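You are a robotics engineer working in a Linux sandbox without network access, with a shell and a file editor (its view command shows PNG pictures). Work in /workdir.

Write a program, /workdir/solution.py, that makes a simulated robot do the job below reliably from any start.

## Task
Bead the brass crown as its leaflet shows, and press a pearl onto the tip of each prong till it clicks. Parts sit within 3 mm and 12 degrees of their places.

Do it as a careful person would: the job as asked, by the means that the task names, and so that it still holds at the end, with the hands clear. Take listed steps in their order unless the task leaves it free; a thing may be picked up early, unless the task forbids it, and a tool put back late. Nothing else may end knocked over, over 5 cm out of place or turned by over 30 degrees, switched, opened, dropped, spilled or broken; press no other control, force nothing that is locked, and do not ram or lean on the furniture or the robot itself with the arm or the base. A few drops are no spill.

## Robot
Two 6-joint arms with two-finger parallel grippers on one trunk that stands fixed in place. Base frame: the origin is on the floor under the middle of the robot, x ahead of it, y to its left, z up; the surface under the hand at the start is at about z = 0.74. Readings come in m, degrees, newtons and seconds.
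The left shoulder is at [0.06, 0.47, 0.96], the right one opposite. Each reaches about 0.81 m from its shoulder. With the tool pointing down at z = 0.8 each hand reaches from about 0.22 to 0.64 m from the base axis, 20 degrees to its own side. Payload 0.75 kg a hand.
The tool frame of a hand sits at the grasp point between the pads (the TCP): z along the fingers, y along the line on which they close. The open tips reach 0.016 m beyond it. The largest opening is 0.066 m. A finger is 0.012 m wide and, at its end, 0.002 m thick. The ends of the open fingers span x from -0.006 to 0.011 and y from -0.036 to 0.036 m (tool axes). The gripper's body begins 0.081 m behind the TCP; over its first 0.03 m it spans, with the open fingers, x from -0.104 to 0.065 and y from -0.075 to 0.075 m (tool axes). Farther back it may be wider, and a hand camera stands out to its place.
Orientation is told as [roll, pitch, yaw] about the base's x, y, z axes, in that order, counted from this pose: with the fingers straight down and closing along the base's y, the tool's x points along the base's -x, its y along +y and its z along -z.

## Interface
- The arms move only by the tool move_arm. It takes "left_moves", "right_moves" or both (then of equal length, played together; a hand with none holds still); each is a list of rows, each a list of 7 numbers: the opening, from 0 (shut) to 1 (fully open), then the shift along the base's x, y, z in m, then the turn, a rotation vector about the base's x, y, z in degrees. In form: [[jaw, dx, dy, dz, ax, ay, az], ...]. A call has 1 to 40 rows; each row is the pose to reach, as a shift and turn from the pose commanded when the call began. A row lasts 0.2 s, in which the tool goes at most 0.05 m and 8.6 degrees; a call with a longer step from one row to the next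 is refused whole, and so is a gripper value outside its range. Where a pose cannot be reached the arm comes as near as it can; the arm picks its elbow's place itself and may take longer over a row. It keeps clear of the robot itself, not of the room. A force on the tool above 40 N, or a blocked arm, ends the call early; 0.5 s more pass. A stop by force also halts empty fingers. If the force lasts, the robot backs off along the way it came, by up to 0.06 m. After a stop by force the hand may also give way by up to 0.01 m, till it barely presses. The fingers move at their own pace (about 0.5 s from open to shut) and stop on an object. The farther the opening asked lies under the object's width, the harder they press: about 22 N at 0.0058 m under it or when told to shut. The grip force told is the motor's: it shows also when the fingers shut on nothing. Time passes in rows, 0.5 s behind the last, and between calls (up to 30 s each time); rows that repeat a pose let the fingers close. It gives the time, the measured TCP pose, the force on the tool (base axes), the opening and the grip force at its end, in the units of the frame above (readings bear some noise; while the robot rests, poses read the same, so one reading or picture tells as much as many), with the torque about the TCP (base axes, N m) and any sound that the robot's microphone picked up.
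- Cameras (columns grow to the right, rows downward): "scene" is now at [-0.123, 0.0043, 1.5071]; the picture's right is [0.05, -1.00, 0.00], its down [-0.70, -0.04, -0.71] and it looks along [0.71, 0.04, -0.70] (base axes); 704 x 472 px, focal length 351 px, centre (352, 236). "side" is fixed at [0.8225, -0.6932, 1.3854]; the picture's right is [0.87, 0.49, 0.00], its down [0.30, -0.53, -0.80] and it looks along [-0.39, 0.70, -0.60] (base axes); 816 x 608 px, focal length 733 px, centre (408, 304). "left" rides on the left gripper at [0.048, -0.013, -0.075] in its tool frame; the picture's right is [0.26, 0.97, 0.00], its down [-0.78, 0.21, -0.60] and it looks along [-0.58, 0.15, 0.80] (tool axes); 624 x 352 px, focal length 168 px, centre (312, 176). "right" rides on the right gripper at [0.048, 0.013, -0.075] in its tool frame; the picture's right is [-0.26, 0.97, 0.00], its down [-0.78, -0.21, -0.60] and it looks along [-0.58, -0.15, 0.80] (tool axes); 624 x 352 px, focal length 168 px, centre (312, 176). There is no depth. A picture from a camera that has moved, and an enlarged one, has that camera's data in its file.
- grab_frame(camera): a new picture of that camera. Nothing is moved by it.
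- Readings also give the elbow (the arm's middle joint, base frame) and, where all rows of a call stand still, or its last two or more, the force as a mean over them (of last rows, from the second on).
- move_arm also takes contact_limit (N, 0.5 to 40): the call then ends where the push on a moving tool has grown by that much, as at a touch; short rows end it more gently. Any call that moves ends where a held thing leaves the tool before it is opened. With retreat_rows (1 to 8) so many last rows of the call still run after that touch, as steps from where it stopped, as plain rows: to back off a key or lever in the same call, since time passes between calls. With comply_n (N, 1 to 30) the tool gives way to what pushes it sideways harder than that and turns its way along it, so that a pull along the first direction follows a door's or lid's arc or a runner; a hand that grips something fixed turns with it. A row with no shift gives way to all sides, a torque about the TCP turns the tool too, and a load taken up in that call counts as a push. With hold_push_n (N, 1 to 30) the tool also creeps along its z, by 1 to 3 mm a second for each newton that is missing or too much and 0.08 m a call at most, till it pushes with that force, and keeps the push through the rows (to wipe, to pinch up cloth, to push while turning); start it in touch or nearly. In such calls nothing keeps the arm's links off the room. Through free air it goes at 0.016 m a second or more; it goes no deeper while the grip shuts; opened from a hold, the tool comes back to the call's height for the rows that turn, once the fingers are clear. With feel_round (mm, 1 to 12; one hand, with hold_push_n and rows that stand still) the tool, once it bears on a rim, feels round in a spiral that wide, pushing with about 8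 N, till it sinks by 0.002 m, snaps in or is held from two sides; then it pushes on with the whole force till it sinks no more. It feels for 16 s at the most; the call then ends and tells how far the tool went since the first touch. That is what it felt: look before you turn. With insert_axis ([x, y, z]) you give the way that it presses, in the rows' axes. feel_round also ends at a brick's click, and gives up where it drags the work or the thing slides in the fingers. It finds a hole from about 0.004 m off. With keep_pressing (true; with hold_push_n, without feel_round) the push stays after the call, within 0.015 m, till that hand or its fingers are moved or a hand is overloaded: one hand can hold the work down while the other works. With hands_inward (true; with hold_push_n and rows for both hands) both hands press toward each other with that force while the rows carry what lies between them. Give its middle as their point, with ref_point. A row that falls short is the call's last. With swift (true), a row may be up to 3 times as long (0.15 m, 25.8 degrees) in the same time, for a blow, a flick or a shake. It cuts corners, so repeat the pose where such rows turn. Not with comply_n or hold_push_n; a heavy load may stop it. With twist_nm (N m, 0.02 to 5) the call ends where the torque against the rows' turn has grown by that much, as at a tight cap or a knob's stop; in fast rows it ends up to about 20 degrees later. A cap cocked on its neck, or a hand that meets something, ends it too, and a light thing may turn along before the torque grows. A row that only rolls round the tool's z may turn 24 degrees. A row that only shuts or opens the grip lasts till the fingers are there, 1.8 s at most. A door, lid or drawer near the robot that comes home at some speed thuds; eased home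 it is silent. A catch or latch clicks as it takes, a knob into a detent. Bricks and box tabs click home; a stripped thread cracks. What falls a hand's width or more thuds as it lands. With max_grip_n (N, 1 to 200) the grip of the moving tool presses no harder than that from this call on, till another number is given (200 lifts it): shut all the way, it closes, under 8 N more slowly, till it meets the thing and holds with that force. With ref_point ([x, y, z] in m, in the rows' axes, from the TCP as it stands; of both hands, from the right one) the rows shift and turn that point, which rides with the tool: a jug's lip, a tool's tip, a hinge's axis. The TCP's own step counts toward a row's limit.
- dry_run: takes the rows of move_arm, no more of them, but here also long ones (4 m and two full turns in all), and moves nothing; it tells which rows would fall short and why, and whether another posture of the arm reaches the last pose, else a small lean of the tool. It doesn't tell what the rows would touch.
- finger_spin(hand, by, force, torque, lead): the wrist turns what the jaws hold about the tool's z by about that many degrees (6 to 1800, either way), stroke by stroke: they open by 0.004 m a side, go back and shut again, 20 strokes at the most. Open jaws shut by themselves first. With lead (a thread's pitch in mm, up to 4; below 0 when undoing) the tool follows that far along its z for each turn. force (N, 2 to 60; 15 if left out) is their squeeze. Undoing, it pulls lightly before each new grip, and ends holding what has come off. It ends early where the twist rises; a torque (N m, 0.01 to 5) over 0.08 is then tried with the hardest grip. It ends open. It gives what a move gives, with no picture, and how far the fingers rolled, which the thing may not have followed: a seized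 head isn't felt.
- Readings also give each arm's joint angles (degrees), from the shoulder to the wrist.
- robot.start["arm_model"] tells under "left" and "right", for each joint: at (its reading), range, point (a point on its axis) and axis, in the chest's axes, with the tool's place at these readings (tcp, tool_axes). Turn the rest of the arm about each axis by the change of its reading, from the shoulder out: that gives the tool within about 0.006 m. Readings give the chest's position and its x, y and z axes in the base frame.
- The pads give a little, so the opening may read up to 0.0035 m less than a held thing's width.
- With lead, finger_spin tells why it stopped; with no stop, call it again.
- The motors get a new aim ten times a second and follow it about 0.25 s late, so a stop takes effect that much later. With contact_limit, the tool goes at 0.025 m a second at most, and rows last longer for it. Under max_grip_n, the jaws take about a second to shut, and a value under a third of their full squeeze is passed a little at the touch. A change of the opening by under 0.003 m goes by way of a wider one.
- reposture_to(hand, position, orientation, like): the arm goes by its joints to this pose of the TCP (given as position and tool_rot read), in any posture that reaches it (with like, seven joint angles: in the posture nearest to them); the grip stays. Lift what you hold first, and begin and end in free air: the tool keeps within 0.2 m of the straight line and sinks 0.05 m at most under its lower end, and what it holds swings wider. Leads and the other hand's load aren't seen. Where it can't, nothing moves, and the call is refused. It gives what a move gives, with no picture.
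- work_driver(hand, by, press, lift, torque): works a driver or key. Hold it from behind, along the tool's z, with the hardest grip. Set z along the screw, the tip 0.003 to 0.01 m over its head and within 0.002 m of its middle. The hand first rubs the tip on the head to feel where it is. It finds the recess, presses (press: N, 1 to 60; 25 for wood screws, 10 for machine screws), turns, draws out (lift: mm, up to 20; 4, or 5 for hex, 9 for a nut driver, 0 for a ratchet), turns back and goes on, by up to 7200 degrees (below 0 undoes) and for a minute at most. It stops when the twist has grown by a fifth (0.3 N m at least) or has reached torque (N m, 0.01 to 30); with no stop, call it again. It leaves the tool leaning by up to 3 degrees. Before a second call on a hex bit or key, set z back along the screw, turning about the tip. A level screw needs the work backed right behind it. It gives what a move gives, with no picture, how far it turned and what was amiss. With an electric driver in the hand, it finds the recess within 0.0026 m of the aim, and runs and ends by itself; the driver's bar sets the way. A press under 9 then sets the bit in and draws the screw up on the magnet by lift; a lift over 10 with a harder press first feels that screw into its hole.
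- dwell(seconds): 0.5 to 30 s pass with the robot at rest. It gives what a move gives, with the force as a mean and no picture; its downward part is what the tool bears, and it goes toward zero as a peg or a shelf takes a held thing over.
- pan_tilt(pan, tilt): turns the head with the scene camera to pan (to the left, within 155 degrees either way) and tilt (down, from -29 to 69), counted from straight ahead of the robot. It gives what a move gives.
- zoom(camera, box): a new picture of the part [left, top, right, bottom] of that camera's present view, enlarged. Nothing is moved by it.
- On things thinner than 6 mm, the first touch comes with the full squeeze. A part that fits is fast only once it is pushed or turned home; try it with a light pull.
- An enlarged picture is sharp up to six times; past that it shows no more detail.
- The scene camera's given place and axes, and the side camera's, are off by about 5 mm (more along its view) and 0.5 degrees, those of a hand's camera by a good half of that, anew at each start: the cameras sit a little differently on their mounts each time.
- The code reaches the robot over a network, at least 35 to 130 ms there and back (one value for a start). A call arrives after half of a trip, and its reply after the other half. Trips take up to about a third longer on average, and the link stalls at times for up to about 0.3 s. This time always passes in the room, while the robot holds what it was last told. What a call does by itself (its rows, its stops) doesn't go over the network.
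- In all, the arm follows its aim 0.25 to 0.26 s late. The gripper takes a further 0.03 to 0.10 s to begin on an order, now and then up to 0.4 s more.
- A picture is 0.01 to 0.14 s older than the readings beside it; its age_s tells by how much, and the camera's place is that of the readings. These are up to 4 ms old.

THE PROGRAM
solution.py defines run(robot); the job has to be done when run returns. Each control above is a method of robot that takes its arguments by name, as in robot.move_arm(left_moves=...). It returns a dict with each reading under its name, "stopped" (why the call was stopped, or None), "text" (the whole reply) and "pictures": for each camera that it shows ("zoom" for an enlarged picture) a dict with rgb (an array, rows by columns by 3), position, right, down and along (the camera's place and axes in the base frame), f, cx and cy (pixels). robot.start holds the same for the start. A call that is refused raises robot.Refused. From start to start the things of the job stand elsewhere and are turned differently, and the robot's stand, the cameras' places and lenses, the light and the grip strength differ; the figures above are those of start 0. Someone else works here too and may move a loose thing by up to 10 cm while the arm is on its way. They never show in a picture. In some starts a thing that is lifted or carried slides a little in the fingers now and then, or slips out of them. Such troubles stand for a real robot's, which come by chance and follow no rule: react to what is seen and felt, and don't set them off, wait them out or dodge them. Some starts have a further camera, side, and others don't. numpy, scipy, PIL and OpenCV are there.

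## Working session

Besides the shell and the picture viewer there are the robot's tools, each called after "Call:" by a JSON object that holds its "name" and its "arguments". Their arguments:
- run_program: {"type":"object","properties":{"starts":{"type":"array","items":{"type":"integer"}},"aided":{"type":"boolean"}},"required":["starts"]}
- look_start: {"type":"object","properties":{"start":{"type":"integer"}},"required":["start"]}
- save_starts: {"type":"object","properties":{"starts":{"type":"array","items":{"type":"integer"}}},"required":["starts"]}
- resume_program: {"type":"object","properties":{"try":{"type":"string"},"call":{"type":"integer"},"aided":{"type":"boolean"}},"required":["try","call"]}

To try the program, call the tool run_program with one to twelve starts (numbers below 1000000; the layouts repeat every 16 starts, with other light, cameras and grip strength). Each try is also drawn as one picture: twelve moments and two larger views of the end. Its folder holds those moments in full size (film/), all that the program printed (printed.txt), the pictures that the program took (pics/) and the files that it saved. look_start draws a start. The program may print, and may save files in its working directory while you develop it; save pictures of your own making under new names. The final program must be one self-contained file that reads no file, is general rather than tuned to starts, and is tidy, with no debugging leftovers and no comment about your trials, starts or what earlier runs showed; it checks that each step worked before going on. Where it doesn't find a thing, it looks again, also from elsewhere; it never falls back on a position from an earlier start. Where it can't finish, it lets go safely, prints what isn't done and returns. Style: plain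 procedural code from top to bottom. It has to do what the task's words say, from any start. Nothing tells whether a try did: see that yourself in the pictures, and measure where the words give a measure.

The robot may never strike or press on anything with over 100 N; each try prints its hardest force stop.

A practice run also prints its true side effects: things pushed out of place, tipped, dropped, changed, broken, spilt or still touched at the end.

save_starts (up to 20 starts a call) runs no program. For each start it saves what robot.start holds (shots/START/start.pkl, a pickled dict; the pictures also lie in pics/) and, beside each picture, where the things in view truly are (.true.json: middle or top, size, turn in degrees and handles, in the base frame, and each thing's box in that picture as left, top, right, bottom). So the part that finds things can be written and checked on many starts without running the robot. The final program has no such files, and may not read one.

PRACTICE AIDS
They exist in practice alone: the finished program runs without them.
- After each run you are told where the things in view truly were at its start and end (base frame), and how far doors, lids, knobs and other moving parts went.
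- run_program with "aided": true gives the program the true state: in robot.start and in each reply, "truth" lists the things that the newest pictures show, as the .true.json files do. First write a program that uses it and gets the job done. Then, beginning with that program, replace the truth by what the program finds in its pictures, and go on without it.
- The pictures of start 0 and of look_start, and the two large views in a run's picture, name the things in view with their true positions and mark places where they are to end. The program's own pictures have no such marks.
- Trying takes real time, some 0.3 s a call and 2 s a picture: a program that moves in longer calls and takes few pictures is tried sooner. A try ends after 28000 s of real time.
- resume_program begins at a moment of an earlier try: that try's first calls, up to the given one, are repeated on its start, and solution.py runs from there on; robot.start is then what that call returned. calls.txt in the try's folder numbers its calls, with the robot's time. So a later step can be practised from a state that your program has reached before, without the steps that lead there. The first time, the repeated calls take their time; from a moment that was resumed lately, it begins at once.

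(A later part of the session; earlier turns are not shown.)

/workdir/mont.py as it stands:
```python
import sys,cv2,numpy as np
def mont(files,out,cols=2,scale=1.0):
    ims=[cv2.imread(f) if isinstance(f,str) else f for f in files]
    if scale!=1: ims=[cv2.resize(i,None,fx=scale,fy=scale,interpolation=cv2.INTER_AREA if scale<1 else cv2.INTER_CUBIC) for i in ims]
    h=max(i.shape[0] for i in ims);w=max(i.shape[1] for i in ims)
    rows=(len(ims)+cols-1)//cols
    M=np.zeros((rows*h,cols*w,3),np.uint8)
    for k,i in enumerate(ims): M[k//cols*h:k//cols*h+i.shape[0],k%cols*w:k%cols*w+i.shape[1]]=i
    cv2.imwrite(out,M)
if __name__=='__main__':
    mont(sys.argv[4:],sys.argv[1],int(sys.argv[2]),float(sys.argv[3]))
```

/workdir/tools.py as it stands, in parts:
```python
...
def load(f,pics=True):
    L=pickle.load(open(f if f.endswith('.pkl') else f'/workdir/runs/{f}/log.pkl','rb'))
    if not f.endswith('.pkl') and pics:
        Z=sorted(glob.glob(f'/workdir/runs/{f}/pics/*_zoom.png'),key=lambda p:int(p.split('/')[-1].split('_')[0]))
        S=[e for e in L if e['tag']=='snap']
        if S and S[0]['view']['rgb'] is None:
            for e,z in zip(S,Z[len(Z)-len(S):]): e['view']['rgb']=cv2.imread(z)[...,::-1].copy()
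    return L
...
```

View /workdir/pics/m.png

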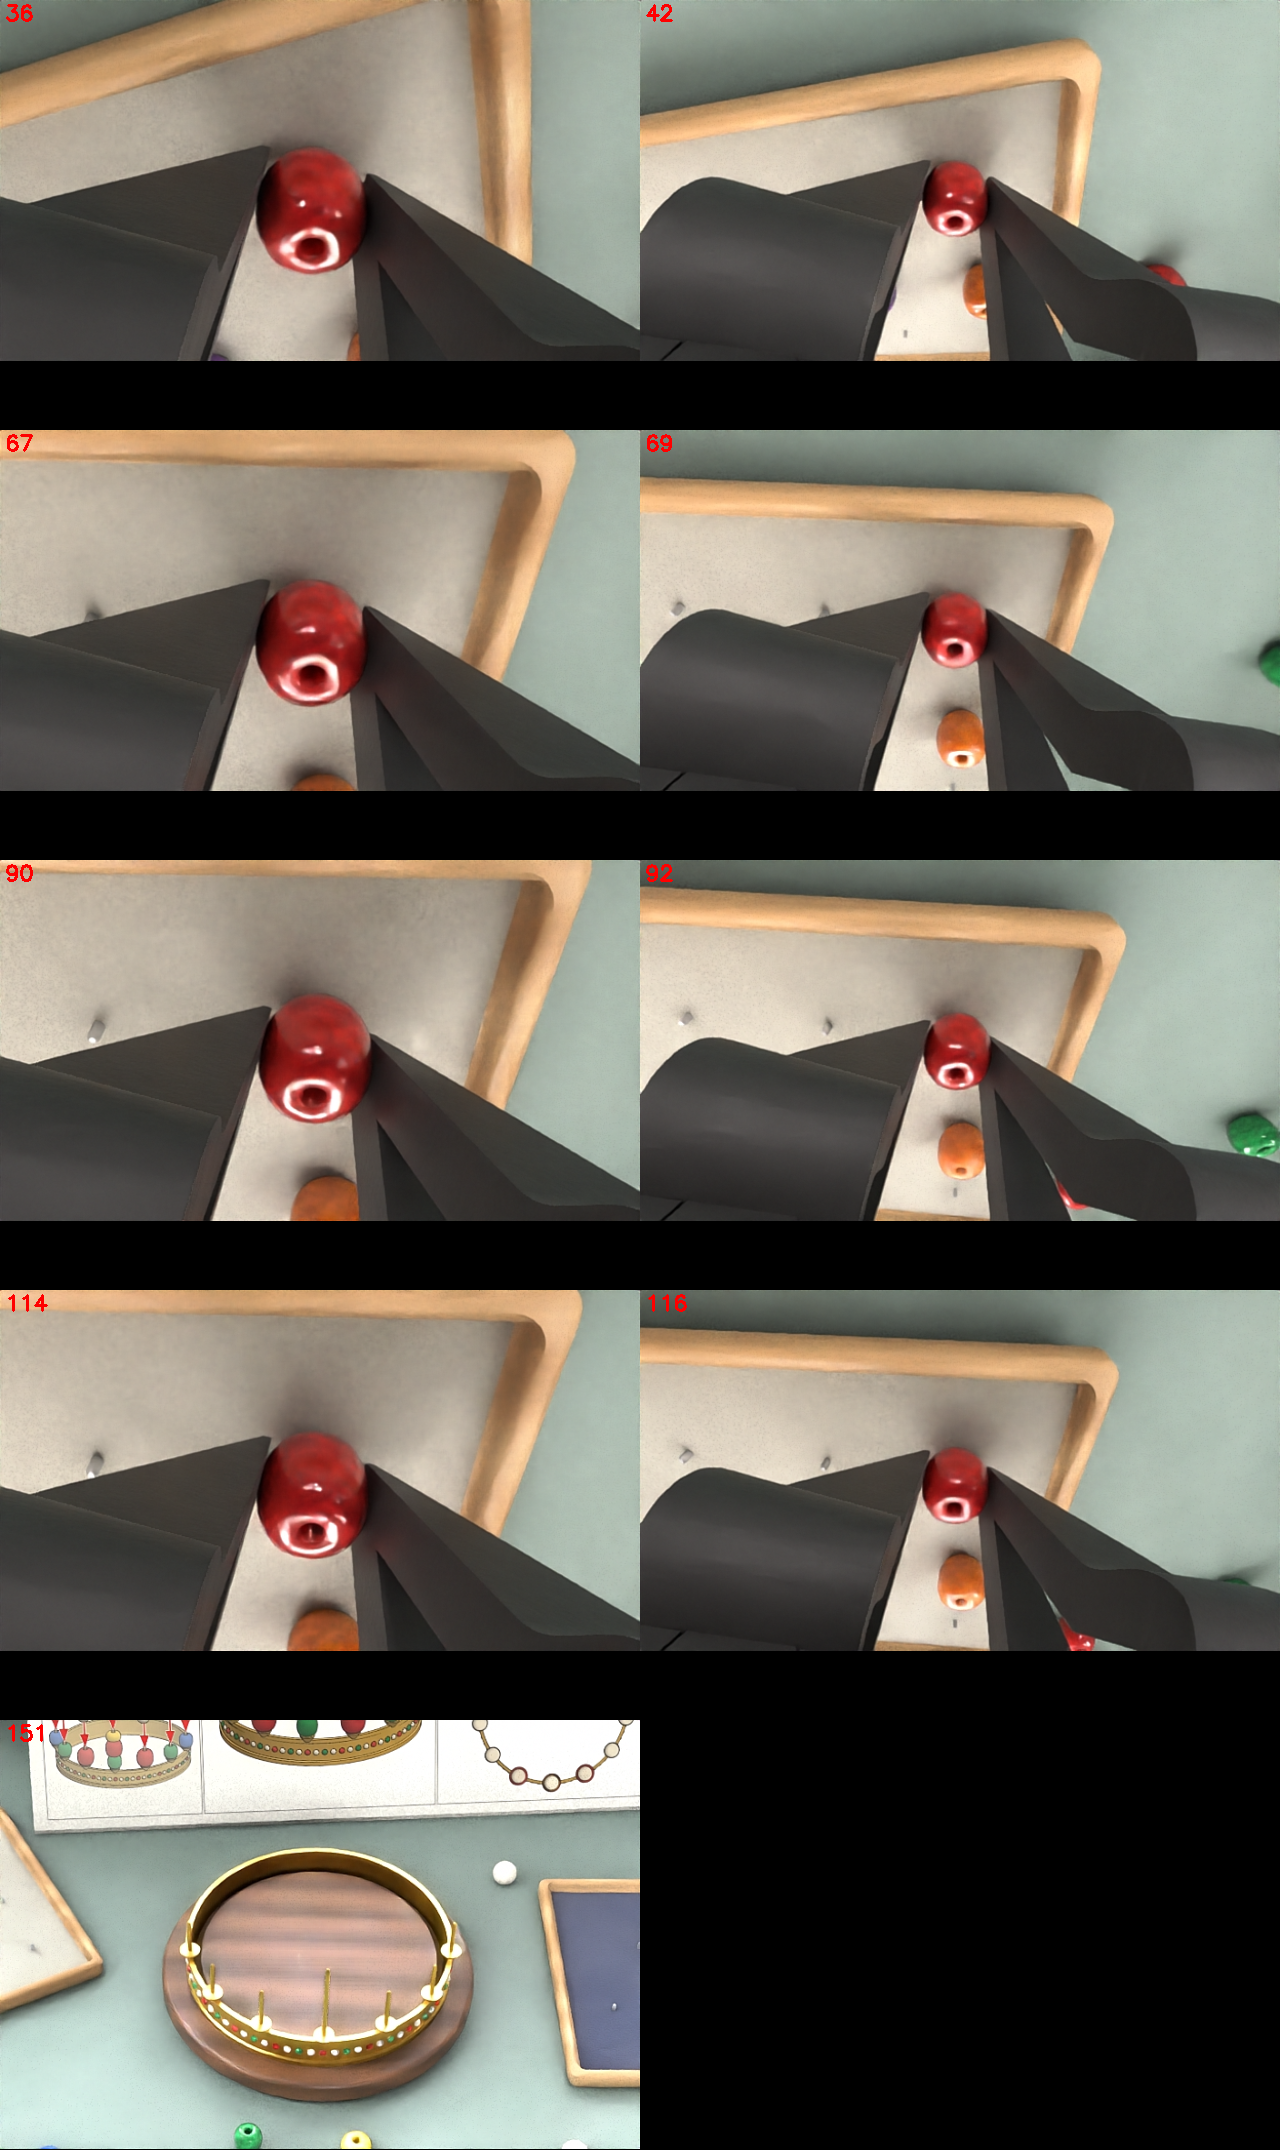

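```bash
cd /workdir && sed -n '18,200p' expE.py | cut -c1-190; for f in expF expG expH; do echo "#### $f"; cat $f.py | cut -c1-190; done; for r in 019_start5 023_start10 025_start5; do ls runs/$r | tr '\n' ' '; head -4 runs/$r/say.txt | cut -c1-100; done
```

```text
                stacks=[[] for _ in CUPS], busy=None, heard="", failed=[])
    take_readings(cell, robot.start)
    get_ready(cell)
    part = next(p for p in cell["parts"] if p["kind"] in ("red", "green", "blue") and pin_under(cell, p) is not None)
    pin = pin_under(cell, part)
    arm = cell["arms"]["left"]
    def grip_offset(kind, heading, tilt): return 0.0005 * UP - 0.0075 * turn(2, np.radians(heading))[:, 0]
    grip = cheapest(dict(g, cost=g["cost"] + t) for t in (6, 10, 14) for g in pick_grips(cell, arm, part, (t,)))
    say("pin", pin, part["kind"], part["foot"], grip["tilt"], grip["heading"])
    import pickle
    pickle.dump(dict(cell, robot=None, reply=None, n=robot.n), open("cell.pkl", "wb"))
    foot = reach_for(cell, part, grip)
    set_jaw(cell, arm, 0, rows=4)
    toe, axes = hand_pose(arm, arm["now"])
    tell(cell, "grip", arm, toe); say(cell["reply"]["left_grip_force"])
    look(cell, arm)
    glide(cell, arm, 0.012 * UP, 0.003)
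    tell(cell, "lift", arm, toe)
    look(cell, arm)
    for k in range(3):
        take_readings(cell, robot.dwell(seconds=30))
    look(cell, arm)
    tell(cell, "dwelt", arm, toe)
    glide(cell, arm, -UP * (toe_of(arm)[2] - toe[2]), 0.002)
    tell(cell, "down", arm, toe)
    ahead, across, _ = hand_directions(arm)
    q = arm["now"]
    play(cell, arm, [q + lead(arm, q, 0) + pushing(arm, q, -f * UP) for f in (4, 8, 12, 12)])
    tell(cell, "pressed", arm, toe)
    look(cell, arm)
    toe1, axes1 = hand_pose(arm, arm["now"])
    q = arm["now"]
    for angle in range(9, 37, 9):
        path = [posture_near(arm, q, toe1, spin(-np.radians(a) * across) @ axes1) for a in (angle - 9, angle - 6, angle - 3, angle, angle)]
        way = np.sign(path[-1] - path[0]) * (np.abs(path[-1] - path[0]) > 0.1)
        play(cell, arm, [p + lead(arm, p, way) + pushing(arm, p, -12 * UP) for p in path[1:]])
        q = path[-1]
        look(cell, arm)
        tell(cell, "pitch %d" % angle, arm, toe)
    set_jaw(cell, arm, 0, rows=2)
    glide(cell, arm, 0.014 * UP, 0.003)
    look(cell, arm, True)
    tell(cell, "lift", arm, toe)
    move(cell, arm, [posture_near(arm, arm["now"], toe_of(arm), axes)], pace=0.005)
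    look(cell, arm, True)
    tell(cell, "level", arm, toe)
#### expF
def run(robot):
    global grip_offset
    cell = restore(robot, START)
    part = next(p for p in cell["parts"] if p["kind"] in ("red", "green", "blue") and pin_under(cell, p) is not None)
    pin = pin_under(cell, part)
    arm = cell["arms"]["left"]
    def grip_offset(kind, heading, tilt): return 0.0097 * UP + leaning(heading, tilt) @ np.array([0.0062, 0, 0.0065])
    b = bearing(arm, part["foot"]); heading = b + HEADING
    twist = (b - np.degrees(np.arctan2(pin[1], pin[0])) + 90) % 180 - 90
    if TWIST:
        h = b - twist / 2
        tilt = next(t for t in range(4, 40, 2) if posture(arm, part["foot"] + [0.02, -0.005, 0], leaning(h, t)) is not None)
        grip = dict(arm=arm, heading=h, tilt=tilt, foot=part["foot"], jaw=0.5, joints=posture(arm, part["foot"] + grip_offset(0, h, tilt), leaning(h, tilt)))
        foot = reach_for(cell, part, grip)
        set_jaw(cell, arm, 0, rows=4)
        toe, axes = hand_pose(arm, arm["now"])
        tell(cell, "grip", arm, toe)
        pivot = foot + pin
        move(cell, arm, [posture(arm, pivot + turn(2, np.radians(a)) @ (toe - pivot), turn(2, np.radians(a)) @ axes) for a in np.linspace(0, twist, 5)[1:]])
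        set_jaw(cell, arm, 0.5, rows=4)
        snap(cell, "left", toe_of(arm), 0.09)
        tell(cell, "twisted %d" % twist, arm, toe)
        part["foot"] = part["foot"] + (pin - turn(2, np.radians(twist)) @ pin)
        arm["errors"].append((part["foot"], foot + (pin - turn(2, np.radians(twist)) @ pin) - part["foot"]))
    for tilt in range(4, 40, 2):
        grip = dict(arm=arm, heading=heading, tilt=tilt, foot=part["foot"], jaw=0.5, joints=posture(arm, part["foot"] + grip_offset(0, heading, tilt), leaning(heading, tilt)))
        if all(posture(arm, part["foot"] + [0.015, -0.005, 0], spin(np.radians(a) * turn(2, np.radians(heading))[:, 0]) @ leaning(heading, tilt)) is not None for a in (-AMP, AMP)): break
    say("pin", pin, part["kind"], part["foot"], grip["tilt"], grip["heading"], b)
    foot = reach_for(cell, part, grip)
    set_jaw(cell, arm, 0, rows=4, )
    play(cell, arm, [arm["aim"]] * 2, max_grip_n=GRIP)
    toe, axes = hand_pose(arm, arm["now"])
    centre = foot + 0.0097 * UP
    held = axes.T @ (centre - toe) * [1, 0, 1]
    ahead, across, _ = hand_directions(arm)
    shift = np.zeros(3)
    def at(angle):
        roll = spin(np.radians(angle) * ahead)
        return posture(arm, centre + shift + roll @ (toe - centre), roll @ axes)
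    def rock(a, b, press):
        path = [at(x) for x in list(np.linspace(a, b, int(abs(b - a) / STEP) + 1)) + [b]]
        way = np.sign(path[-1] - path[0]) * (np.abs(path[-1] - path[0]) > 0.1)
        return [p + lead(arm, p, way) + pushing(arm, p, -press * UP) for p in path]
    def track(held):
        cell["F"] = cell["reply"].get(arm["name"] + "_force")
        t, a = hand_pose(arm, arm["now"])
        view = snap(cell, arm["name"], t, 0.03)
        (_, f), share = fit_part(view, "red", (np.eye(3), t + a @ held - 0.0097 * UP), (3, 1, 0.3), sizes=(0,))
        return a.T @ (f + 0.0097 * UP - t), share
    first, share = track(held)
    now = first
    tell(cell, "grip", arm, toe); say("held", held, first, share)
    for stroke in range(STROKES):
        play(cell, arm, rock(0, -AMP, PRESS) + rock(-AMP, AMP, PRESS) + rock(AMP, 0, PRESS))
        now, share = track(now)
        tell(cell, "cycle", arm, toe); say("   drift", now - first, share)
        shift = shift + ahead * (ahead @ axes @ (now - first))
        if arm["gap"] < 0.01: return
    set_jaw(cell, arm, 0, rows=2)
    snap(cell, "left", toe_of(arm), 0.09)
    tell(cell, "middle", arm, toe)
    glide(cell, arm, 0.016 * UP, 0.004)
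    snap(cell, "left", toe_of(arm), 0.09)
    tell(cell, "lift", arm, toe)
#### expG
def run(robot):
    global grip_offset
    cell = restore(robot, START)
    part = next(p for p in cell["parts"] if p["kind"] in ("red", "green", "blue") and pin_under(cell, p) is not None)
    pin = pin_under(cell, part)
    arm = cell["arms"]["left"]
    def grip_offset(kind, heading, tilt): return 0.0097 * UP + leaning(heading, tilt) @ np.array([0.0065, 0, 0.008])
    b = bearing(arm, part["foot"]); heading = b + HEADING
    def rolled(a): return spin(np.radians(a) * turn(2, np.radians(heading))[:, 0])
    side = 1 if pin @ turn(2, np.radians(heading))[:, 1] > 0 else -1
    for tilt in range(4, 40, 2):
        grip = dict(arm=arm, heading=heading, tilt=tilt, foot=part["foot"], jaw=0.5, joints=posture(arm, part["foot"] + grip_offset(0, heading, tilt), leaning(heading, tilt)))
        if all(posture(arm, part["foot"] + [0.012, -0.005, 0], rolled(a) @ leaning(heading, tilt)) is not None for a in (0, side * AMP)): break
    say("pin", pin, part["kind"], part["foot"], grip["tilt"], grip["heading"], b)
    foot = reach_for(cell, part, grip)
    q = arm["now"]
    play(cell, arm, [q + lead(arm, q, 0) + pushing(arm, q, -6 * UP)] * 3)
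    set_jaw(cell, arm, 0, rows=4)
    toe, axes = hand_pose(arm, arm["now"])
    look(cell, arm); tell(cell, "grip", arm, toe)
    ahead, across, _ = hand_directions(arm)
    pivot = toe - side * across * 0.0105
    def at(angle): return posture(arm, pivot + rolled(side * angle) @ (toe - pivot), rolled(side * angle) @ axes)
    def rock(a, b, press):
        path = np.array([at(x) for x in list(np.linspace(a, b, int(abs(b - a) / STEP) + 1)) + [b]])
        way = np.sign(path[-1] - path[0]) * [1, 0, 0, 1, 1, 1]
        return [p + lead(arm, p, way) + pushing(arm, p, -press * UP) for p in path]
    q = arm["now"]
    play(cell, arm, [q + lead(arm, q, 0) + pushing(arm, q, -f * UP) for f in np.linspace(4, PRESS, 4)])
    look(cell, arm); tell(cell, "pressed", arm, toe)
    for stroke in range(STROKES):
        for a, b in ((0, AMP / 2), (AMP / 2, AMP), (AMP, 0)):
            play(cell, arm, rock(a, b, PRESS))
            look(cell, arm); tell(cell, "roll %d" % b, arm, toe)
            if arm["gap"] < 0.01: return
    set_jaw(cell, arm, 0, rows=2)
    snap(cell, "left", toe_of(arm), 0.09)
    tell(cell, "middle", arm, toe)
    glide(cell, arm, 0.016 * UP, 0.004)
    snap(cell, "left", toe_of(arm), 0.09)
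    tell(cell, "lift", arm, toe)
#### expH
def run(robot):
    global grip_offset
    cell = restore(robot, START)
    part = next(p for p in cell["parts"] if p["kind"] in ("red", "green", "blue") and pin_under(cell, p) is not None)
    pin = pin_under(cell, part) * [1, 1, 0]
    arm = cell["arms"]["left"]
    def grip_offset(kind, heading, tilt): return 0.0097 * UP + leaning(heading, tilt) @ np.array([0.0062, 0, 0.0075])
    heading = bearing(arm, part["foot"])
    for tilt in range(4, 40, 2):
        grip = dict(arm=arm, heading=heading, tilt=tilt, foot=part["foot"], jaw=0.5, joints=posture(arm, part["foot"] + grip_offset(0, heading, tilt), leaning(heading, tilt)))
        if all(posture(arm, part["foot"] + [0.015, -0.005, 0], leaning(heading + a, tilt)) is not None for a in (-AMP, AMP)): break
    say("pin", pin, part["kind"], part["foot"], grip["tilt"], grip["heading"])
    foot = reach_for(cell, part, grip)
    set_jaw(cell, arm, 0, rows=4)
    toe, axes = hand_pose(arm, arm["now"])
    pivot = foot + pin
    held = axes.T @ (foot + 0.0097 * UP - toe) * [1, 0, 1]
    def at(angle):
        r = turn(2, np.radians(angle))
        return posture(arm, pivot + LIFT * UP + r @ (toe - pivot), r @ axes)
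    def twist(a, b):
        path = [at(x) for x in np.linspace(a, b, int(abs(b - a) / 6.5) + 2)]
        return [q + lead(arm, q, np.sign(q - p) * (np.abs(q - p) > 0.02)) for p, q in zip(path, path[1:])]
    def track(held):
        cell["F"] = cell["reply"].get(arm["name"] + "_force")
        t, a = hand_pose(arm, arm["now"])
        view = snap(cell, arm["name"], t, 0.09)
        (_, f), share = fit_part(view, "red", (np.eye(3), t + a @ held - 0.0097 * UP), (3, 1, 0.3), sizes=(0,))
        return a.T @ (f + 0.0097 * UP - t), share
    first, share = track(held)
    tell(cell, "grip", arm, toe)
    glide(cell, arm, LIFT * UP, 0.003)
    now, share = track(first)
    tell(cell, "lifted", arm, toe)
    for stroke in range(STROKES):
        aims = twist(0, -AMP)
        for _ in range(REPEAT): aims += twist(-AMP, AMP) + twist(AMP, -AMP)
        play(cell, arm, aims + twist(-AMP, 0))
        now, share = track(now)
        tell(cell, "cycle", arm, toe); say("   drift", now - first, share)
        if arm["gap"] < 0.01: return
    glide(cell, arm, 0.012 * UP, 0.004)
    snap(cell, "left", toe_of(arm), 0.09)
    tell(cell, "lift", arm, toe)
calls.txt film film.png log.pkl pics printed.txt say.txt solution.py    0 pin [1.9 4.0 -6.0] red [525.2 269.6 746.0] 4 -25.7405 -23.3078
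   2 see red [2.6 -4.9 -26.4]
   4 see red [3.1 0.1 -20.7]
   6 see red [2.3 0.5 -21.9]
calls.txt film film.png log.pkl pics printed.txt say.txt solution.py    0 pin [-6.1 -4.9 -6.0] red [621.1 268.9 746.0] 26 -51.1684 -19.7219
   2 see red [2.2 -6.3 -29.5]
   4 see red [-0.2 1.7 -22.3]
   6 see red [-0.4 0.7 -0.5]
calls.txt film film.png log.pkl pics printed.txt say.txt solution.py    0 pin [1.9 4.0 -6.0] red [525.2 269.6 746.0] 4 56.6922 -23.3078
   2 see red [-17.1 -2.4 -27.1]
   4 see red [0.2 -2.2 -21.0]
   6 see red [0.5 -1.6 0.9]
```

```bash
cd /workdir && for r in 019_start5 023_start10 025_start5; do echo "### $r"; awk '/^START|^def restore/{f=1} f' runs/$r/solution.py | sed '/^import pickle as _pk/,$d' | grep -v '^$' | cut -c1-210 | { [ $r = 023_start10 ] && head -8 || cat; }; done
```

```text
### 019_start5
def restore(robot, start):
    cell = pickle.load(open(f"/workdir/runs/017_start{start}/cell.pkl", "rb"))
    cell["robot"] = robot
    return cell
START=5;SIDEWAYS=0;STROKES=4;AMP=18;PRESS=10;STEP=3
def run(robot):
    global grip_offset
    cell = restore(robot, START)
    part = next(p for p in cell["parts"] if p["kind"] in ("red", "green", "blue") and pin_under(cell, p) is not None)
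    pin = pin_under(cell, part)
    arm = cell["arms"]["left"]
    def grip_offset(kind, heading, tilt): return 0.0035 * UP - 0.0035 * turn(2, np.radians(heading))[:, 0]
    walls = obstacles(cell, but_part=part)
    b = bearing(arm, part["foot"]); p = np.degrees(np.arctan2(pin[1], pin[0])) + (0 if SIDEWAYS else 90)
    heading = b + (p - b + 90) % 180 - 90
    for tilt in (4, 6, 8, 10, 12, 14):
        grip = dict(arm=arm, heading=heading, tilt=tilt, foot=part["foot"], jaw=0.5, joints=posture(arm, part["foot"] + grip_offset(0, heading, 0), leaning(heading, tilt)))
        if grip["joints"] is not None: break
    say("pin", pin, part["kind"], part["foot"], grip["tilt"], grip["heading"], b)
    foot = reach_for(cell, part, grip)
    toe, axes = hand_pose(arm, arm["now"])
    centre = foot + 0.0097 * UP
    ahead, across, _ = hand_directions(arm)
    side = 1 if pin @ across > 0 else -1
    def at(angle):
        roll = spin(side * np.radians(angle) * ahead)
        return posture(arm, centre + roll @ (toe - centre), roll @ axes)
    def rock(a, b, press, **kw):
        path = [at(x) for x in list(np.linspace(a, b, int(abs(b - a) / STEP) + 1)) + [b]]
        way = np.sign(path[-1] - path[0]) * (np.abs(path[-1] - path[0]) > 0.1)
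        play(cell, arm, [p + lead(arm, p, way) + pushing(arm, p, -press * UP) for p in path], **kw)
    set_jaw(cell, arm, 0, rows=4)
    look(cell, arm)
    tell(cell, "grip", arm, toe); say(cell["reply"].get("left_grip_force"))
    angle = 0
    for stroke in range(STROKES):
        rock(angle, -AMP, PRESS if SIDEWAYS else 4, max_grip_n=200 if SIDEWAYS else 4)
        look(cell, arm)
        tell(cell, "back", arm, toe)
        play(cell, arm, [arm["aim"]] * 3, max_grip_n=200)
        rock(-AMP, AMP, PRESS)
        angle = AMP
        look(cell, arm)
        tell(cell, "forth", arm, toe)
        if arm["gap"] < 0.01: return
    rock(angle, 0, 0, max_grip_n=200 if SIDEWAYS else 4)
    play(cell, arm, [arm["aim"]] * 3, max_grip_n=200)
    look(cell, arm)
    tell(cell, "middle", arm, toe)
    glide(cell, arm, 0.016 * UP, 0.004)
    look(cell, arm, True)
    tell(cell, "lift", arm, toe)
### 023_start10
def restore(robot, start):
    cell = pickle.load(open(f"/workdir/runs/017_start{start}/cell.pkl", "rb"))
    cell["robot"] = robot
    return cell
START=10;SIDEWAYS=0;STROKES=5;AMP=18;PRESS=10;STEP=3;HEADING=None
def run(robot):
    global grip_offset
    cell = restore(robot, START)
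### 025_start5
def restore(robot, start):
    cell = pickle.load(open(f"/workdir/runs/017_start{start}/cell.pkl", "rb"))
    cell["robot"] = robot
    return cell
START=5;SIDEWAYS=1;STROKES=5;AMP=16;PRESS=10;STEP=4;HEADING=80
def run(robot):
    global grip_offset
    cell = restore(robot, START)
    part = next(p for p in cell["parts"] if p["kind"] in ("red", "green", "blue") and pin_under(cell, p) is not None)
    pin = pin_under(cell, part)
    arm = cell["arms"]["left"]
    def grip_offset(kind, heading, tilt): return 0.0097 * UP + leaning(heading, tilt) @ np.array([0.0055, 0, 0.0055])
    walls = obstacles(cell, but_part=part)
    b = bearing(arm, part["foot"]); p = np.degrees(np.arctan2(pin[1], pin[0])) + (0 if SIDEWAYS else 90)
    heading = b + (p - b + 90) % 180 - 90
    if HEADING is not None: heading = b + HEADING
    for tilt in range(4, 40, 2):
        grip = dict(arm=arm, heading=heading, tilt=tilt, foot=part["foot"], jaw=0.5, joints=posture(arm, part["foot"] + grip_offset(0, heading, tilt), leaning(heading, tilt)))
        if all(posture(arm, part["foot"] + [0.015, -0.005, 0], spin(np.radians(a) * turn(2, np.radians(heading))[:, 0]) @ leaning(heading, tilt)) is not None for a in (-AMP, AMP)): break
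    say("pin", pin, part["kind"], part["foot"], grip["tilt"], grip["heading"], b)
    foot = reach_for(cell, part, grip)
    toe, axes = hand_pose(arm, arm["now"])
    centre = foot + 0.0097 * UP
    ahead, across, _ = hand_directions(arm)
    side = 1 if pin @ across > 0 else -1
    def at(angle):
        roll = spin(side * np.radians(angle) * ahead)
        return posture(arm, centre + roll @ (toe - centre), roll @ axes)
    def rock(a, b, press, **kw):
        path = [at(x) for x in list(np.linspace(a, b, int(abs(b - a) / STEP) + 1)) + [b]]
        way = np.sign(path[-1] - path[0]) * (np.abs(path[-1] - path[0]) > 0.1)
        play(cell, arm, [p + lead(arm, p, way) + pushing(arm, p, -press * UP) for p in path], **kw)
    set_jaw(cell, arm, 0, rows=4)
    look(cell, arm)
    tell(cell, "grip", arm, toe); say(cell["reply"].get("left_grip_force"))
    angle = 0
    for stroke in range(STROKES):
        rock(angle, -AMP, PRESS if SIDEWAYS else 4, max_grip_n=200 if SIDEWAYS else 4)
        look(cell, arm)
        tell(cell, "back", arm, toe)
        play(cell, arm, [arm["aim"]] * 3, max_grip_n=200)
        rock(-AMP, AMP, PRESS)
        angle = AMP
        look(cell, arm)
        tell(cell, "forth", arm, toe)
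        if arm["gap"] < 0.01: return
    rock(angle, 0, 0, max_grip_n=200 if SIDEWAYS else 4)
    play(cell, arm, [arm["aim"]] * 3, max_grip_n=200)
    look(cell, arm)
    tell(cell, "middle", arm, toe)
    glide(cell, arm, 0.016 * UP, 0.004)
    look(cell, arm, True)
    tell(cell, "lift", arm, toe)
```

```bash
cd /workdir && grep -h "^START" runs/034_start21/solution.py runs/035_start0/solution.py | cut -c1-200; for r in 034_start21 034_start26 034_start32; do echo "## $r"; grep -E "pin|roll|lift|grip \[" runs/$r/say.txt | grep -v before | cut -c1-150; done
```

```text
START=None;GX=0.0068;GZ=0.007;PRESS=2;LIFT=0.0;PIVOT=-0.004;ANGLES=[-7,-14,-21,-10,0,-21,0]
START=0;GX=0.009;GZ=0.006
## 034_start21
  18 pin [1.3 3.8 -0.0] red [522.8 256.2 746.0] 4 -18.2349
  27 grip [0.0 0.0 0.0] gap 0.0173 [0.526, 0.256, 0.756] tilt 0 yaw 55.0000 [0.747, 0.766] None
  29 roll 33.5000 -7 -7 tilt 6 [0.525, 0.256, 0.756] drift [-0.1 -0.1 -0.1] 0.42 gap 17.3 low -0.5 Fz 4.9000 T 0.42
  31 roll 33.7000 -14 -13 tilt 9 [0.525, 0.255, 0.756] drift [-0.1 0.2 -0.1] 0.38 gap 17.3 low -2.5 Fz 4.8000 T 0.61
  33 roll 32.4000 -21 -20 tilt 12 [0.525, 0.254, 0.757] drift [0.2 -0.0 0.2] 0.36 gap 17.9 low -3.4 Fz 5.4000 T 0.55
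  35 roll 33.5000 -10 -10 tilt 2 [0.525, 0.256, 0.757] drift [0.2 0.0 0.2] 0.53 gap 17.9 low 0.2 Fz -1.0000 T -0.23
  37 roll 32.9000 0 -0 tilt 6 [0.526, 0.256, 0.758] drift [0.0 0.2 -0.0] 0.34 gap 17.7 low 4.0 Fz 0.9000 T -0.12
  39 roll 33.5000 -21 -20 tilt 13 [0.524, 0.253, 0.757] drift [0.1 -0.1 0.1] 0.36 gap 17.8 low -3.5 Fz 3.2000 T 0.54
  41 roll 33.1000 0 0 tilt 5 [0.525, 0.255, 0.758] drift [0.2 -0.0 0.1] 0.38 gap 17.6 low 3.7 Fz 0.9000 T -0.12
  43 lift [-3.3 0.4 10.9] gap 0.0176 [0.523, 0.256, 0.767] tilt 6 yaw 57.0000 [0.756, 0.778] None
## 034_start26
## 034_start32
  18 pin [-1.0 -4.0 -0.0] red [581.7 163.3 746.0] 12 -14.7525
  29 grip [0.0 0.0 0.0] gap 0.0178 [0.576, 0.166, 0.755] tilt 1 yaw 55.0000 [0.746, 0.765] None
  31 roll 23.7000 -7 -7 tilt 1 [0.573, 0.167, 0.755] drift [1.1 -0.0 0.8] 0.33 gap 18.0 low 1.6 Fz -2.5000 T 0.14
  33 roll 23.9000 -14 -14 tilt 1 [0.572, 0.167, 0.755] drift [2.6 -0.1 1.9] 0.30 gap 18.5 low 1.6 Fz -2.0000 T 0.10
  35 roll 23.6000 -21 -21 tilt 0 [0.571, 0.169, 0.755] drift [4.8 0.9 3.3] 0.24 gap 18.3 low 1.0 Fz 4.1000 T 0.12
  38 roll 18.6000 -10 -10 tilt 3 [0.559, 0.173, 0.756] drift [7.3 0.0 5.3] 0.07 gap 0.1 low 1.2 Fz -0.1000 T 0.09
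```

```bash
cd /workdir && cat > t37.py <<'E'
from tools import *
import sys
ims=[]
for r in sys.argv[1:]:
    Z=sorted(glob.glob(f'runs/{r}/pics/*_zoom.png'),key=lambda p:int(p.split('/')[-1].split('_')[0]))
    Z=[z for z in Z if cv2.imread(z).shape[0]==352][-1:]
    for z in Z:
        im=cv2.imread(z);cv2.putText(im,r,(5,20),0,.7,(0,0,255),2);ims.append(im)
ims+=[0*ims[0]]*(len(ims)%2)
cv2.imwrite('pics/m.png',np.vstack([np.hstack(ims[k:k+2]) for k in range(0,len(ims),2)]))
E
python3 t37.py 019_start5 023_start10 025_start5 034_start21
```

```text
(no output)
```

View /workdir/pics/m.png

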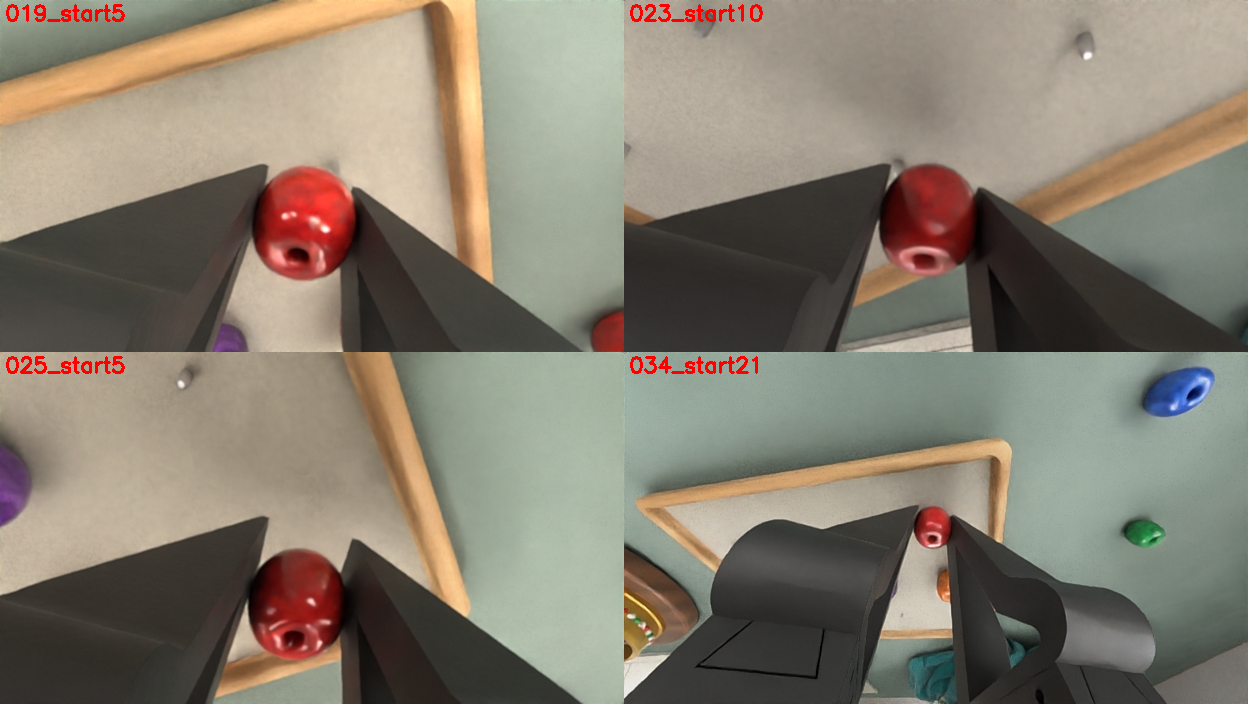

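```bash
cd /workdir && cat > t38.py <<'E'
from tools import *
import sys
for r,p,nmax in (('014_start0',[.579,.165,.756],205),('015_start0',[.579,.165,.756],60),('034_start32',[.579,.165,.756],28),('034_start16',[.579,.165,.756],28),('015_start5',[.526,.256,.756],100),('015_start10',[.619,.272,.756],100)):
    L=load(r,False);out=[];last=None;t=0
    for e in L:
        if e['tag']=='call' and e['n']<=nmax:
            t=e['r'].get('time') or t
            for q in e['r'].get('truth') or []:
                if q['name'].startswith('red') and np.linalg.norm(np.array(q['centre'])-p)<.03:
                    k=(round(1000*(q['centre'][0]-p[0])),round(1000*(q['centre'][1]-p[1])),round(1000*(q['centre'][2]-p[2])),int(q['yaw']),q['tilt'])
                    if k!=last: out.append('%ds:%d,%d,%d y%d t%d'%((t,)+k))
                    last=k
    print(r,len(out),' | '.join(out[:14]+out[14:][-3:]))
E
python3 t38.py; for r in 020 022 024 026 027 028 029 030 031 032 033 035; do echo "## $r $(grep -h '^START' runs/${r}_start0/solution.py | cut -c1-150)"; done
```

```text
014_start0 1 1s:0,0,0 y47 t0
015_start0 17 1s:0,0,0 y47 t0 | 51s:-1,-1,0 y56 t5 | 52s:0,0,0 y48 t2 | 54s:-1,1,0 y65 t2 | 54s:0,1,0 y65 t2 | 54s:-1,1,-1 y65 t3 | 56s:-3,2,3 y67 t3 | 56s:-3,3,2 y61 t4 | 56s:-3,3,3 y61 t4 | 59s:-3,3,0 y67 t2 | 62s:-11,12,0 y73 t1 | 63s:-11,12,0 y68 t9 | 66s:-13,13,0 y69 t10 | 69s:-17,13,0 y70 t10 | 71s:-17,13,0 y69 t9 | 71s:-16,13,0 y69 t10 | 71s:-16,13,0 y67 t10
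034_start32 7 2s:-1,0,0 y47 t1 | 51s:-1,0,0 y57 t1 | 51s:-1,0,-1 y57 t1 | 52s:-1,-1,0 y55 t5 | 54s:-1,0,0 y53 t5 | 55s:-1,0,0 y54 t3 | 56s:-2,1,-1 y56 t1
034_start16 5 1s:-2,0,-1 y46 t1 | 54s:-2,0,-1 y47 t2 | 55s:-2,0,0 y47 t1 | 57s:-2,0,0 y47 t2 | 58s:-2,1,0 y49 t2
015_start5 12 1s:0,0,0 y54 t0 | 56s:2,0,0 y64 t2 | 57s:2,-1,0 y61 t2 | 60s:1,0,8 y54 t5 | 60s:1,0,8 y53 t5 | 60s:1,0,8 y52 t6 | 62s:1,1,0 y50 t3 | 66s:5,-3,0 y48 t10 | 69s:2,-1,6 y49 t11 | 71s:-1,2,8 y50 t16 | 71s:-1,3,9 y50 t16 | 74s:-2,3,16 y50 t16
015_start10 14 1s:0,0,0 y-94 t2 | 57s:-1,0,0 y-85 t2 | 58s:0,-1,0 y-100 t2 | 58s:0,-1,0 y-101 t2 | 60s:-2,-1,6 y-105 t3 | 60s:-2,-1,6 y-105 t4 | 63s:-2,0,0 y-105 t1 | 66s:2,0,0 y-106 t7 | 66s:2,1,0 y-106 t7 | 68s:-1,2,5 y-105 t10 | 71s:0,2,7 y-105 t2 | 71s:0,2,7 y-105 t3 | 73s:-3,2,13 y-105 t10 | 73s:-3,2,13 y-105 t11
## 020 START=0;SIDEWAYS=0;STROKES=5;AMP=18;PRESS=10;STEP=3
## 022 START=0;SIDEWAYS=0;STROKES=5;AMP=18;PRESS=10;STEP=3;HEADING=None
## 024 START=0;SIDEWAYS=1;STROKES=5;AMP=16;PRESS=6;STEP=4;HEADING=-40
## 026 START=0;STROKES=8;AMP=18;PRESS=6;STEP=4;HEADING=0;GRIP=200
## 027 START=0;STROKES=8;AMP=18;PRESS=6;STEP=4;HEADING=0;GRIP=200
## 028 START=0;STROKES=6;AMP=15;PRESS=1;STEP=4;HEADING=0;GRIP=200;TWIST=1
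## 029 START=0;STROKES=3;AMP=26;PRESS=20;STEP=3;HEADING=0
## 030 START=0;AMP=55;LIFT=0.006;STROKES=5;REPEAT=3
## 031 START=0;GX=0.0062;GZ=0.0075;PRESS=3;ANGLES=[8,16,24,32,40,32,20,8,0,-8,-16,0]
## 032 START=0;GX=0.0075;GZ=0.007;PRESS=-1;LIFT=0.004;PIVOT=-0.004;ANGLES=[-6,-12,-18,-24,-12,0]
## 033 START=0;GRIPS=[(0.0062,0.005),(0.009,0.005)]
## 035 START=0;GX=0.009;GZ=0.006
```

```bash
cd /workdir; ls; wc -l src/*; cat src/p0_head.py
```

```text
a.txt
an1.py
an10.py
an11.py
an12.py
an13.py
an14.py
an2.py
an3.py
an4.py
an5.py
an6.py
an7.py
an8.py
an9.py
b.txt
ba2.pkl
band.pkl
body.py
build.py
cells0.pkl
cells1.pkl
close.pkl
ed.py
exp.py
expA.py
expB.py
expC.py
expD.py
expE.py
expF.py
expG.py
expH.py
expI.py
expJ.py
expK.py
expL.py
expP.py
expcommon.py
kin.py
lib.py
mont.py
pics
plot.py
pnp.pkl
runs
shots
show.sh
slides.pkl
sol_safe.py
solution.py
src
src_v1
src_v2
src_v3
st.py
start0
sv.pkl
t1.py
t10.py
t11.py
t12.py
t13.py
t14.py
t14a.txt
t14b.txt
t15.py
t16.py
t17.py
t18.py
t19.py
t2.py
t20.py
t21.py
t22.py
t23.py
t24.py
t25.py
t26.py
t27.py
t28.py
t29.py
t3.py
t30.py
t31.py
t32.py
t33.py
t34.py
t35.py
t36.py
t37.py
t38.py
t4.py
t5.py
t6.py
t7.py
t8.py
t9.py
tiles.pkl
tiles2.pkl
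tools.py
vis0.py
   31 src/dev.py
   81 src/p0_head.py
  271 src/p1_arm.py
  336 src/p2_vision.py
   81 src/p3_setup.py
  181 src/p4_survey.py
  231 src/p5_plan.py
  371 src/p6_job.py
 1583 total
"""Thread the crown's beads onto its prongs and press a pearl onto each tip.

Lengths are in metres and joint angles in degrees. A hand's "toe" is the point midway between
the lowest corners of its two fingertips.
"""
import itertools

import cv2
import numpy as np
from scipy.spatial.transform import Rotation

UP = np.array([0.0, 0.0, 1.0])
TABLE = 0.74
NO_WAY = {"cost": np.inf}

# The leaflet's steps: what goes onto which prong, counted from the robot's left
STEPS = (
    dict(enumerate(("blue", "green", "red", "green", "red", "green", "blue"))),
    {3: "red"},
    {3: "yellow"},
    dict.fromkeys(range(7), "pearl"),
)

# The arms and grippers
SIDES = {"left": 1, "right": -1}
TOOL_DOWN = np.diag([-1.0, 1.0, -1.0])
WRIST_TO_TOOL = np.array([[0.0, 0.0, 1.0], [0.0, 1.0, 0.0], [-1.0, 0.0, 0.0]])
JOINT_AXES = (2, 1, 1, 0, 1, 0)
LINKS = np.array([[0, 0, 0], [0.05955, 0, 0.3], [0.3, 0, 0], [0, 0, 0], [0, 0, 0], [0.19974, 0, 0]])
JOINT_LOW = np.array([-170, -100, 6, -170, -100, -170])
JOINT_HIGH = np.array([170, 67, 174, 170, 120, 170])
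STIFFNESS = np.array([43, 265, 227, 10.4, 37, 10.4])
STOP_SCATTER = np.array([0.08, 0.08, 0.15, 0.2, 0.13])
LEAST_STEP = np.array([0.2, 0.2, 0.4, 0.25, 0.15])
FULL_GAP = 0.066
TOE = np.array([0.0071, 0.0, 0.0159])
FINGER = np.array([[-0.2, 1.5, 0.4], [0, 0, 0], [-9.8, 0, 0], [8.2, 18.4, -39.6], [-28.5, 5.3, -40],
                   [12, 5.3, -40]]) / 1000
FINGER_EDGES = (((0, 0.012, 0.014), (0, 0.0053, 0.008)), ((0, 0.0082, 0.01), (0.0016, 0.0184, 0.028)),
                ((-0.0098, -0.0285, -0.035), (0.0015, 0.0065, 0.01)))
BODY_EDGES = ((0.02, 0.075, -0.091), (0.02, 0.075, -0.12), (-0.04, 0.075, -0.091), (0.04, 0.03, -0.087),
              (0.058, 0.03, -0.087), (0.058, 0.03, -0.115), (-0.111, 0.03, -0.09))
CROWN_TILTS = (34, 38, 42, 46)
TABLE_TILTS = (4, 10, 16, 22, 28, 34, 40, 46)
ROCKING = 19

# The crown, in its own axes: x away from the tall prong, z up from the tops of the cups
CUP_HEIGHT = 0.042
RING = 0.076
PRONG_ANGLES = np.radians(180 + 27 * np.arange(-3, 4))
CUPS = RING * np.c_[np.cos(PRONG_ANGLES), np.sin(PRONG_ANGLES), np.zeros(7)]
PRONG_LENGTHS = np.array([23, 23, 27, 53, 27, 23, 23]) / 1000
LAST_SLIDE = 0.005
STAND_RADIUS, STAND_HEIGHT = 0.097, 0.024

# The trays, in their own axes, and the millimetre grid on which the table is mapped
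TRAY_HALF = np.array([0.08, 0.1, 0])
TRAY_FLOOR, TRAY_RIM = 0.006, 0.012
TRAY_PINS = {
    "left": [(x, y, 0) for x in (-0.045, 0, 0.045) for y in (-0.0675, -0.0225, 0.0225, 0.0675)],
    "right": [(0.025 if k % 2 == 0 else -0.025, 0.0225 * k, 0) for k in range(-3, 4)],
}
GRID_X, GRID_Y = np.arange(0.4, 0.8, 0.001), np.arange(-0.6, 0.6, 0.001)

# The parts: their radius at heights above their underside, in millimetres
ROUND_BEAD = ([0, 0.3, 0.9, 1.85, 3.1, 4.6, 6.15, 7.7, 9.25, 10.8, 12.3, 13.55, 14.5, 15.1, 15.4],
              [2.8, 4.06, 5.56, 6.57, 7.19, 7.61, 7.83, 7.88, 7.83, 7.61, 7.19, 6.57, 5.56, 4.06, 2.8])
BIG_BEAD = ([0, 0.39, 1.17, 2.33, 3.9, 5.88, 7.8, 9.73, 11.66, 13.58, 15.56, 17.13, 18.29, 19.07, 19.46],
            [3.79, 5.04, 6.59, 7.77, 8.57, 9.09, 9.33, 9.38, 9.33, 9.09, 8.57, 7.77, 6.59, 5.04, 3.79])
PROFILES = {
    "blue": ROUND_BEAD,
    "green": ROUND_BEAD,
    "purple": ROUND_BEAD,
    "red": BIG_BEAD,
    "orange": BIG_BEAD,
    "yellow": ([0, 0.22, 0.67, 1.35, 2.25, 3.37, 4.5, 5.6, 6.7, 7.83, 8.95, 9.85, 10.53, 10.98, 11.2],
               [4.3, 5.1, 6.12, 7.0, 7.68, 8.16, 8.38, 8.42, 8.38, 8.16, 7.68, 7.0, 6.12, 5.1, 4.3]),
    "pearl": ([0, 0.92, 2.05, 3.35, 4.78, 6.27, 7.76, 9.2, 10.55, 11.72, 12.68, 13.39, 13.83, 13.98],
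              [3.98, 5.14, 6.12, 6.86, 7.31, 7.49, 7.37, 6.96, 6.29, 5.34, 4.21, 2.9, 1.48, 0]),
}
```

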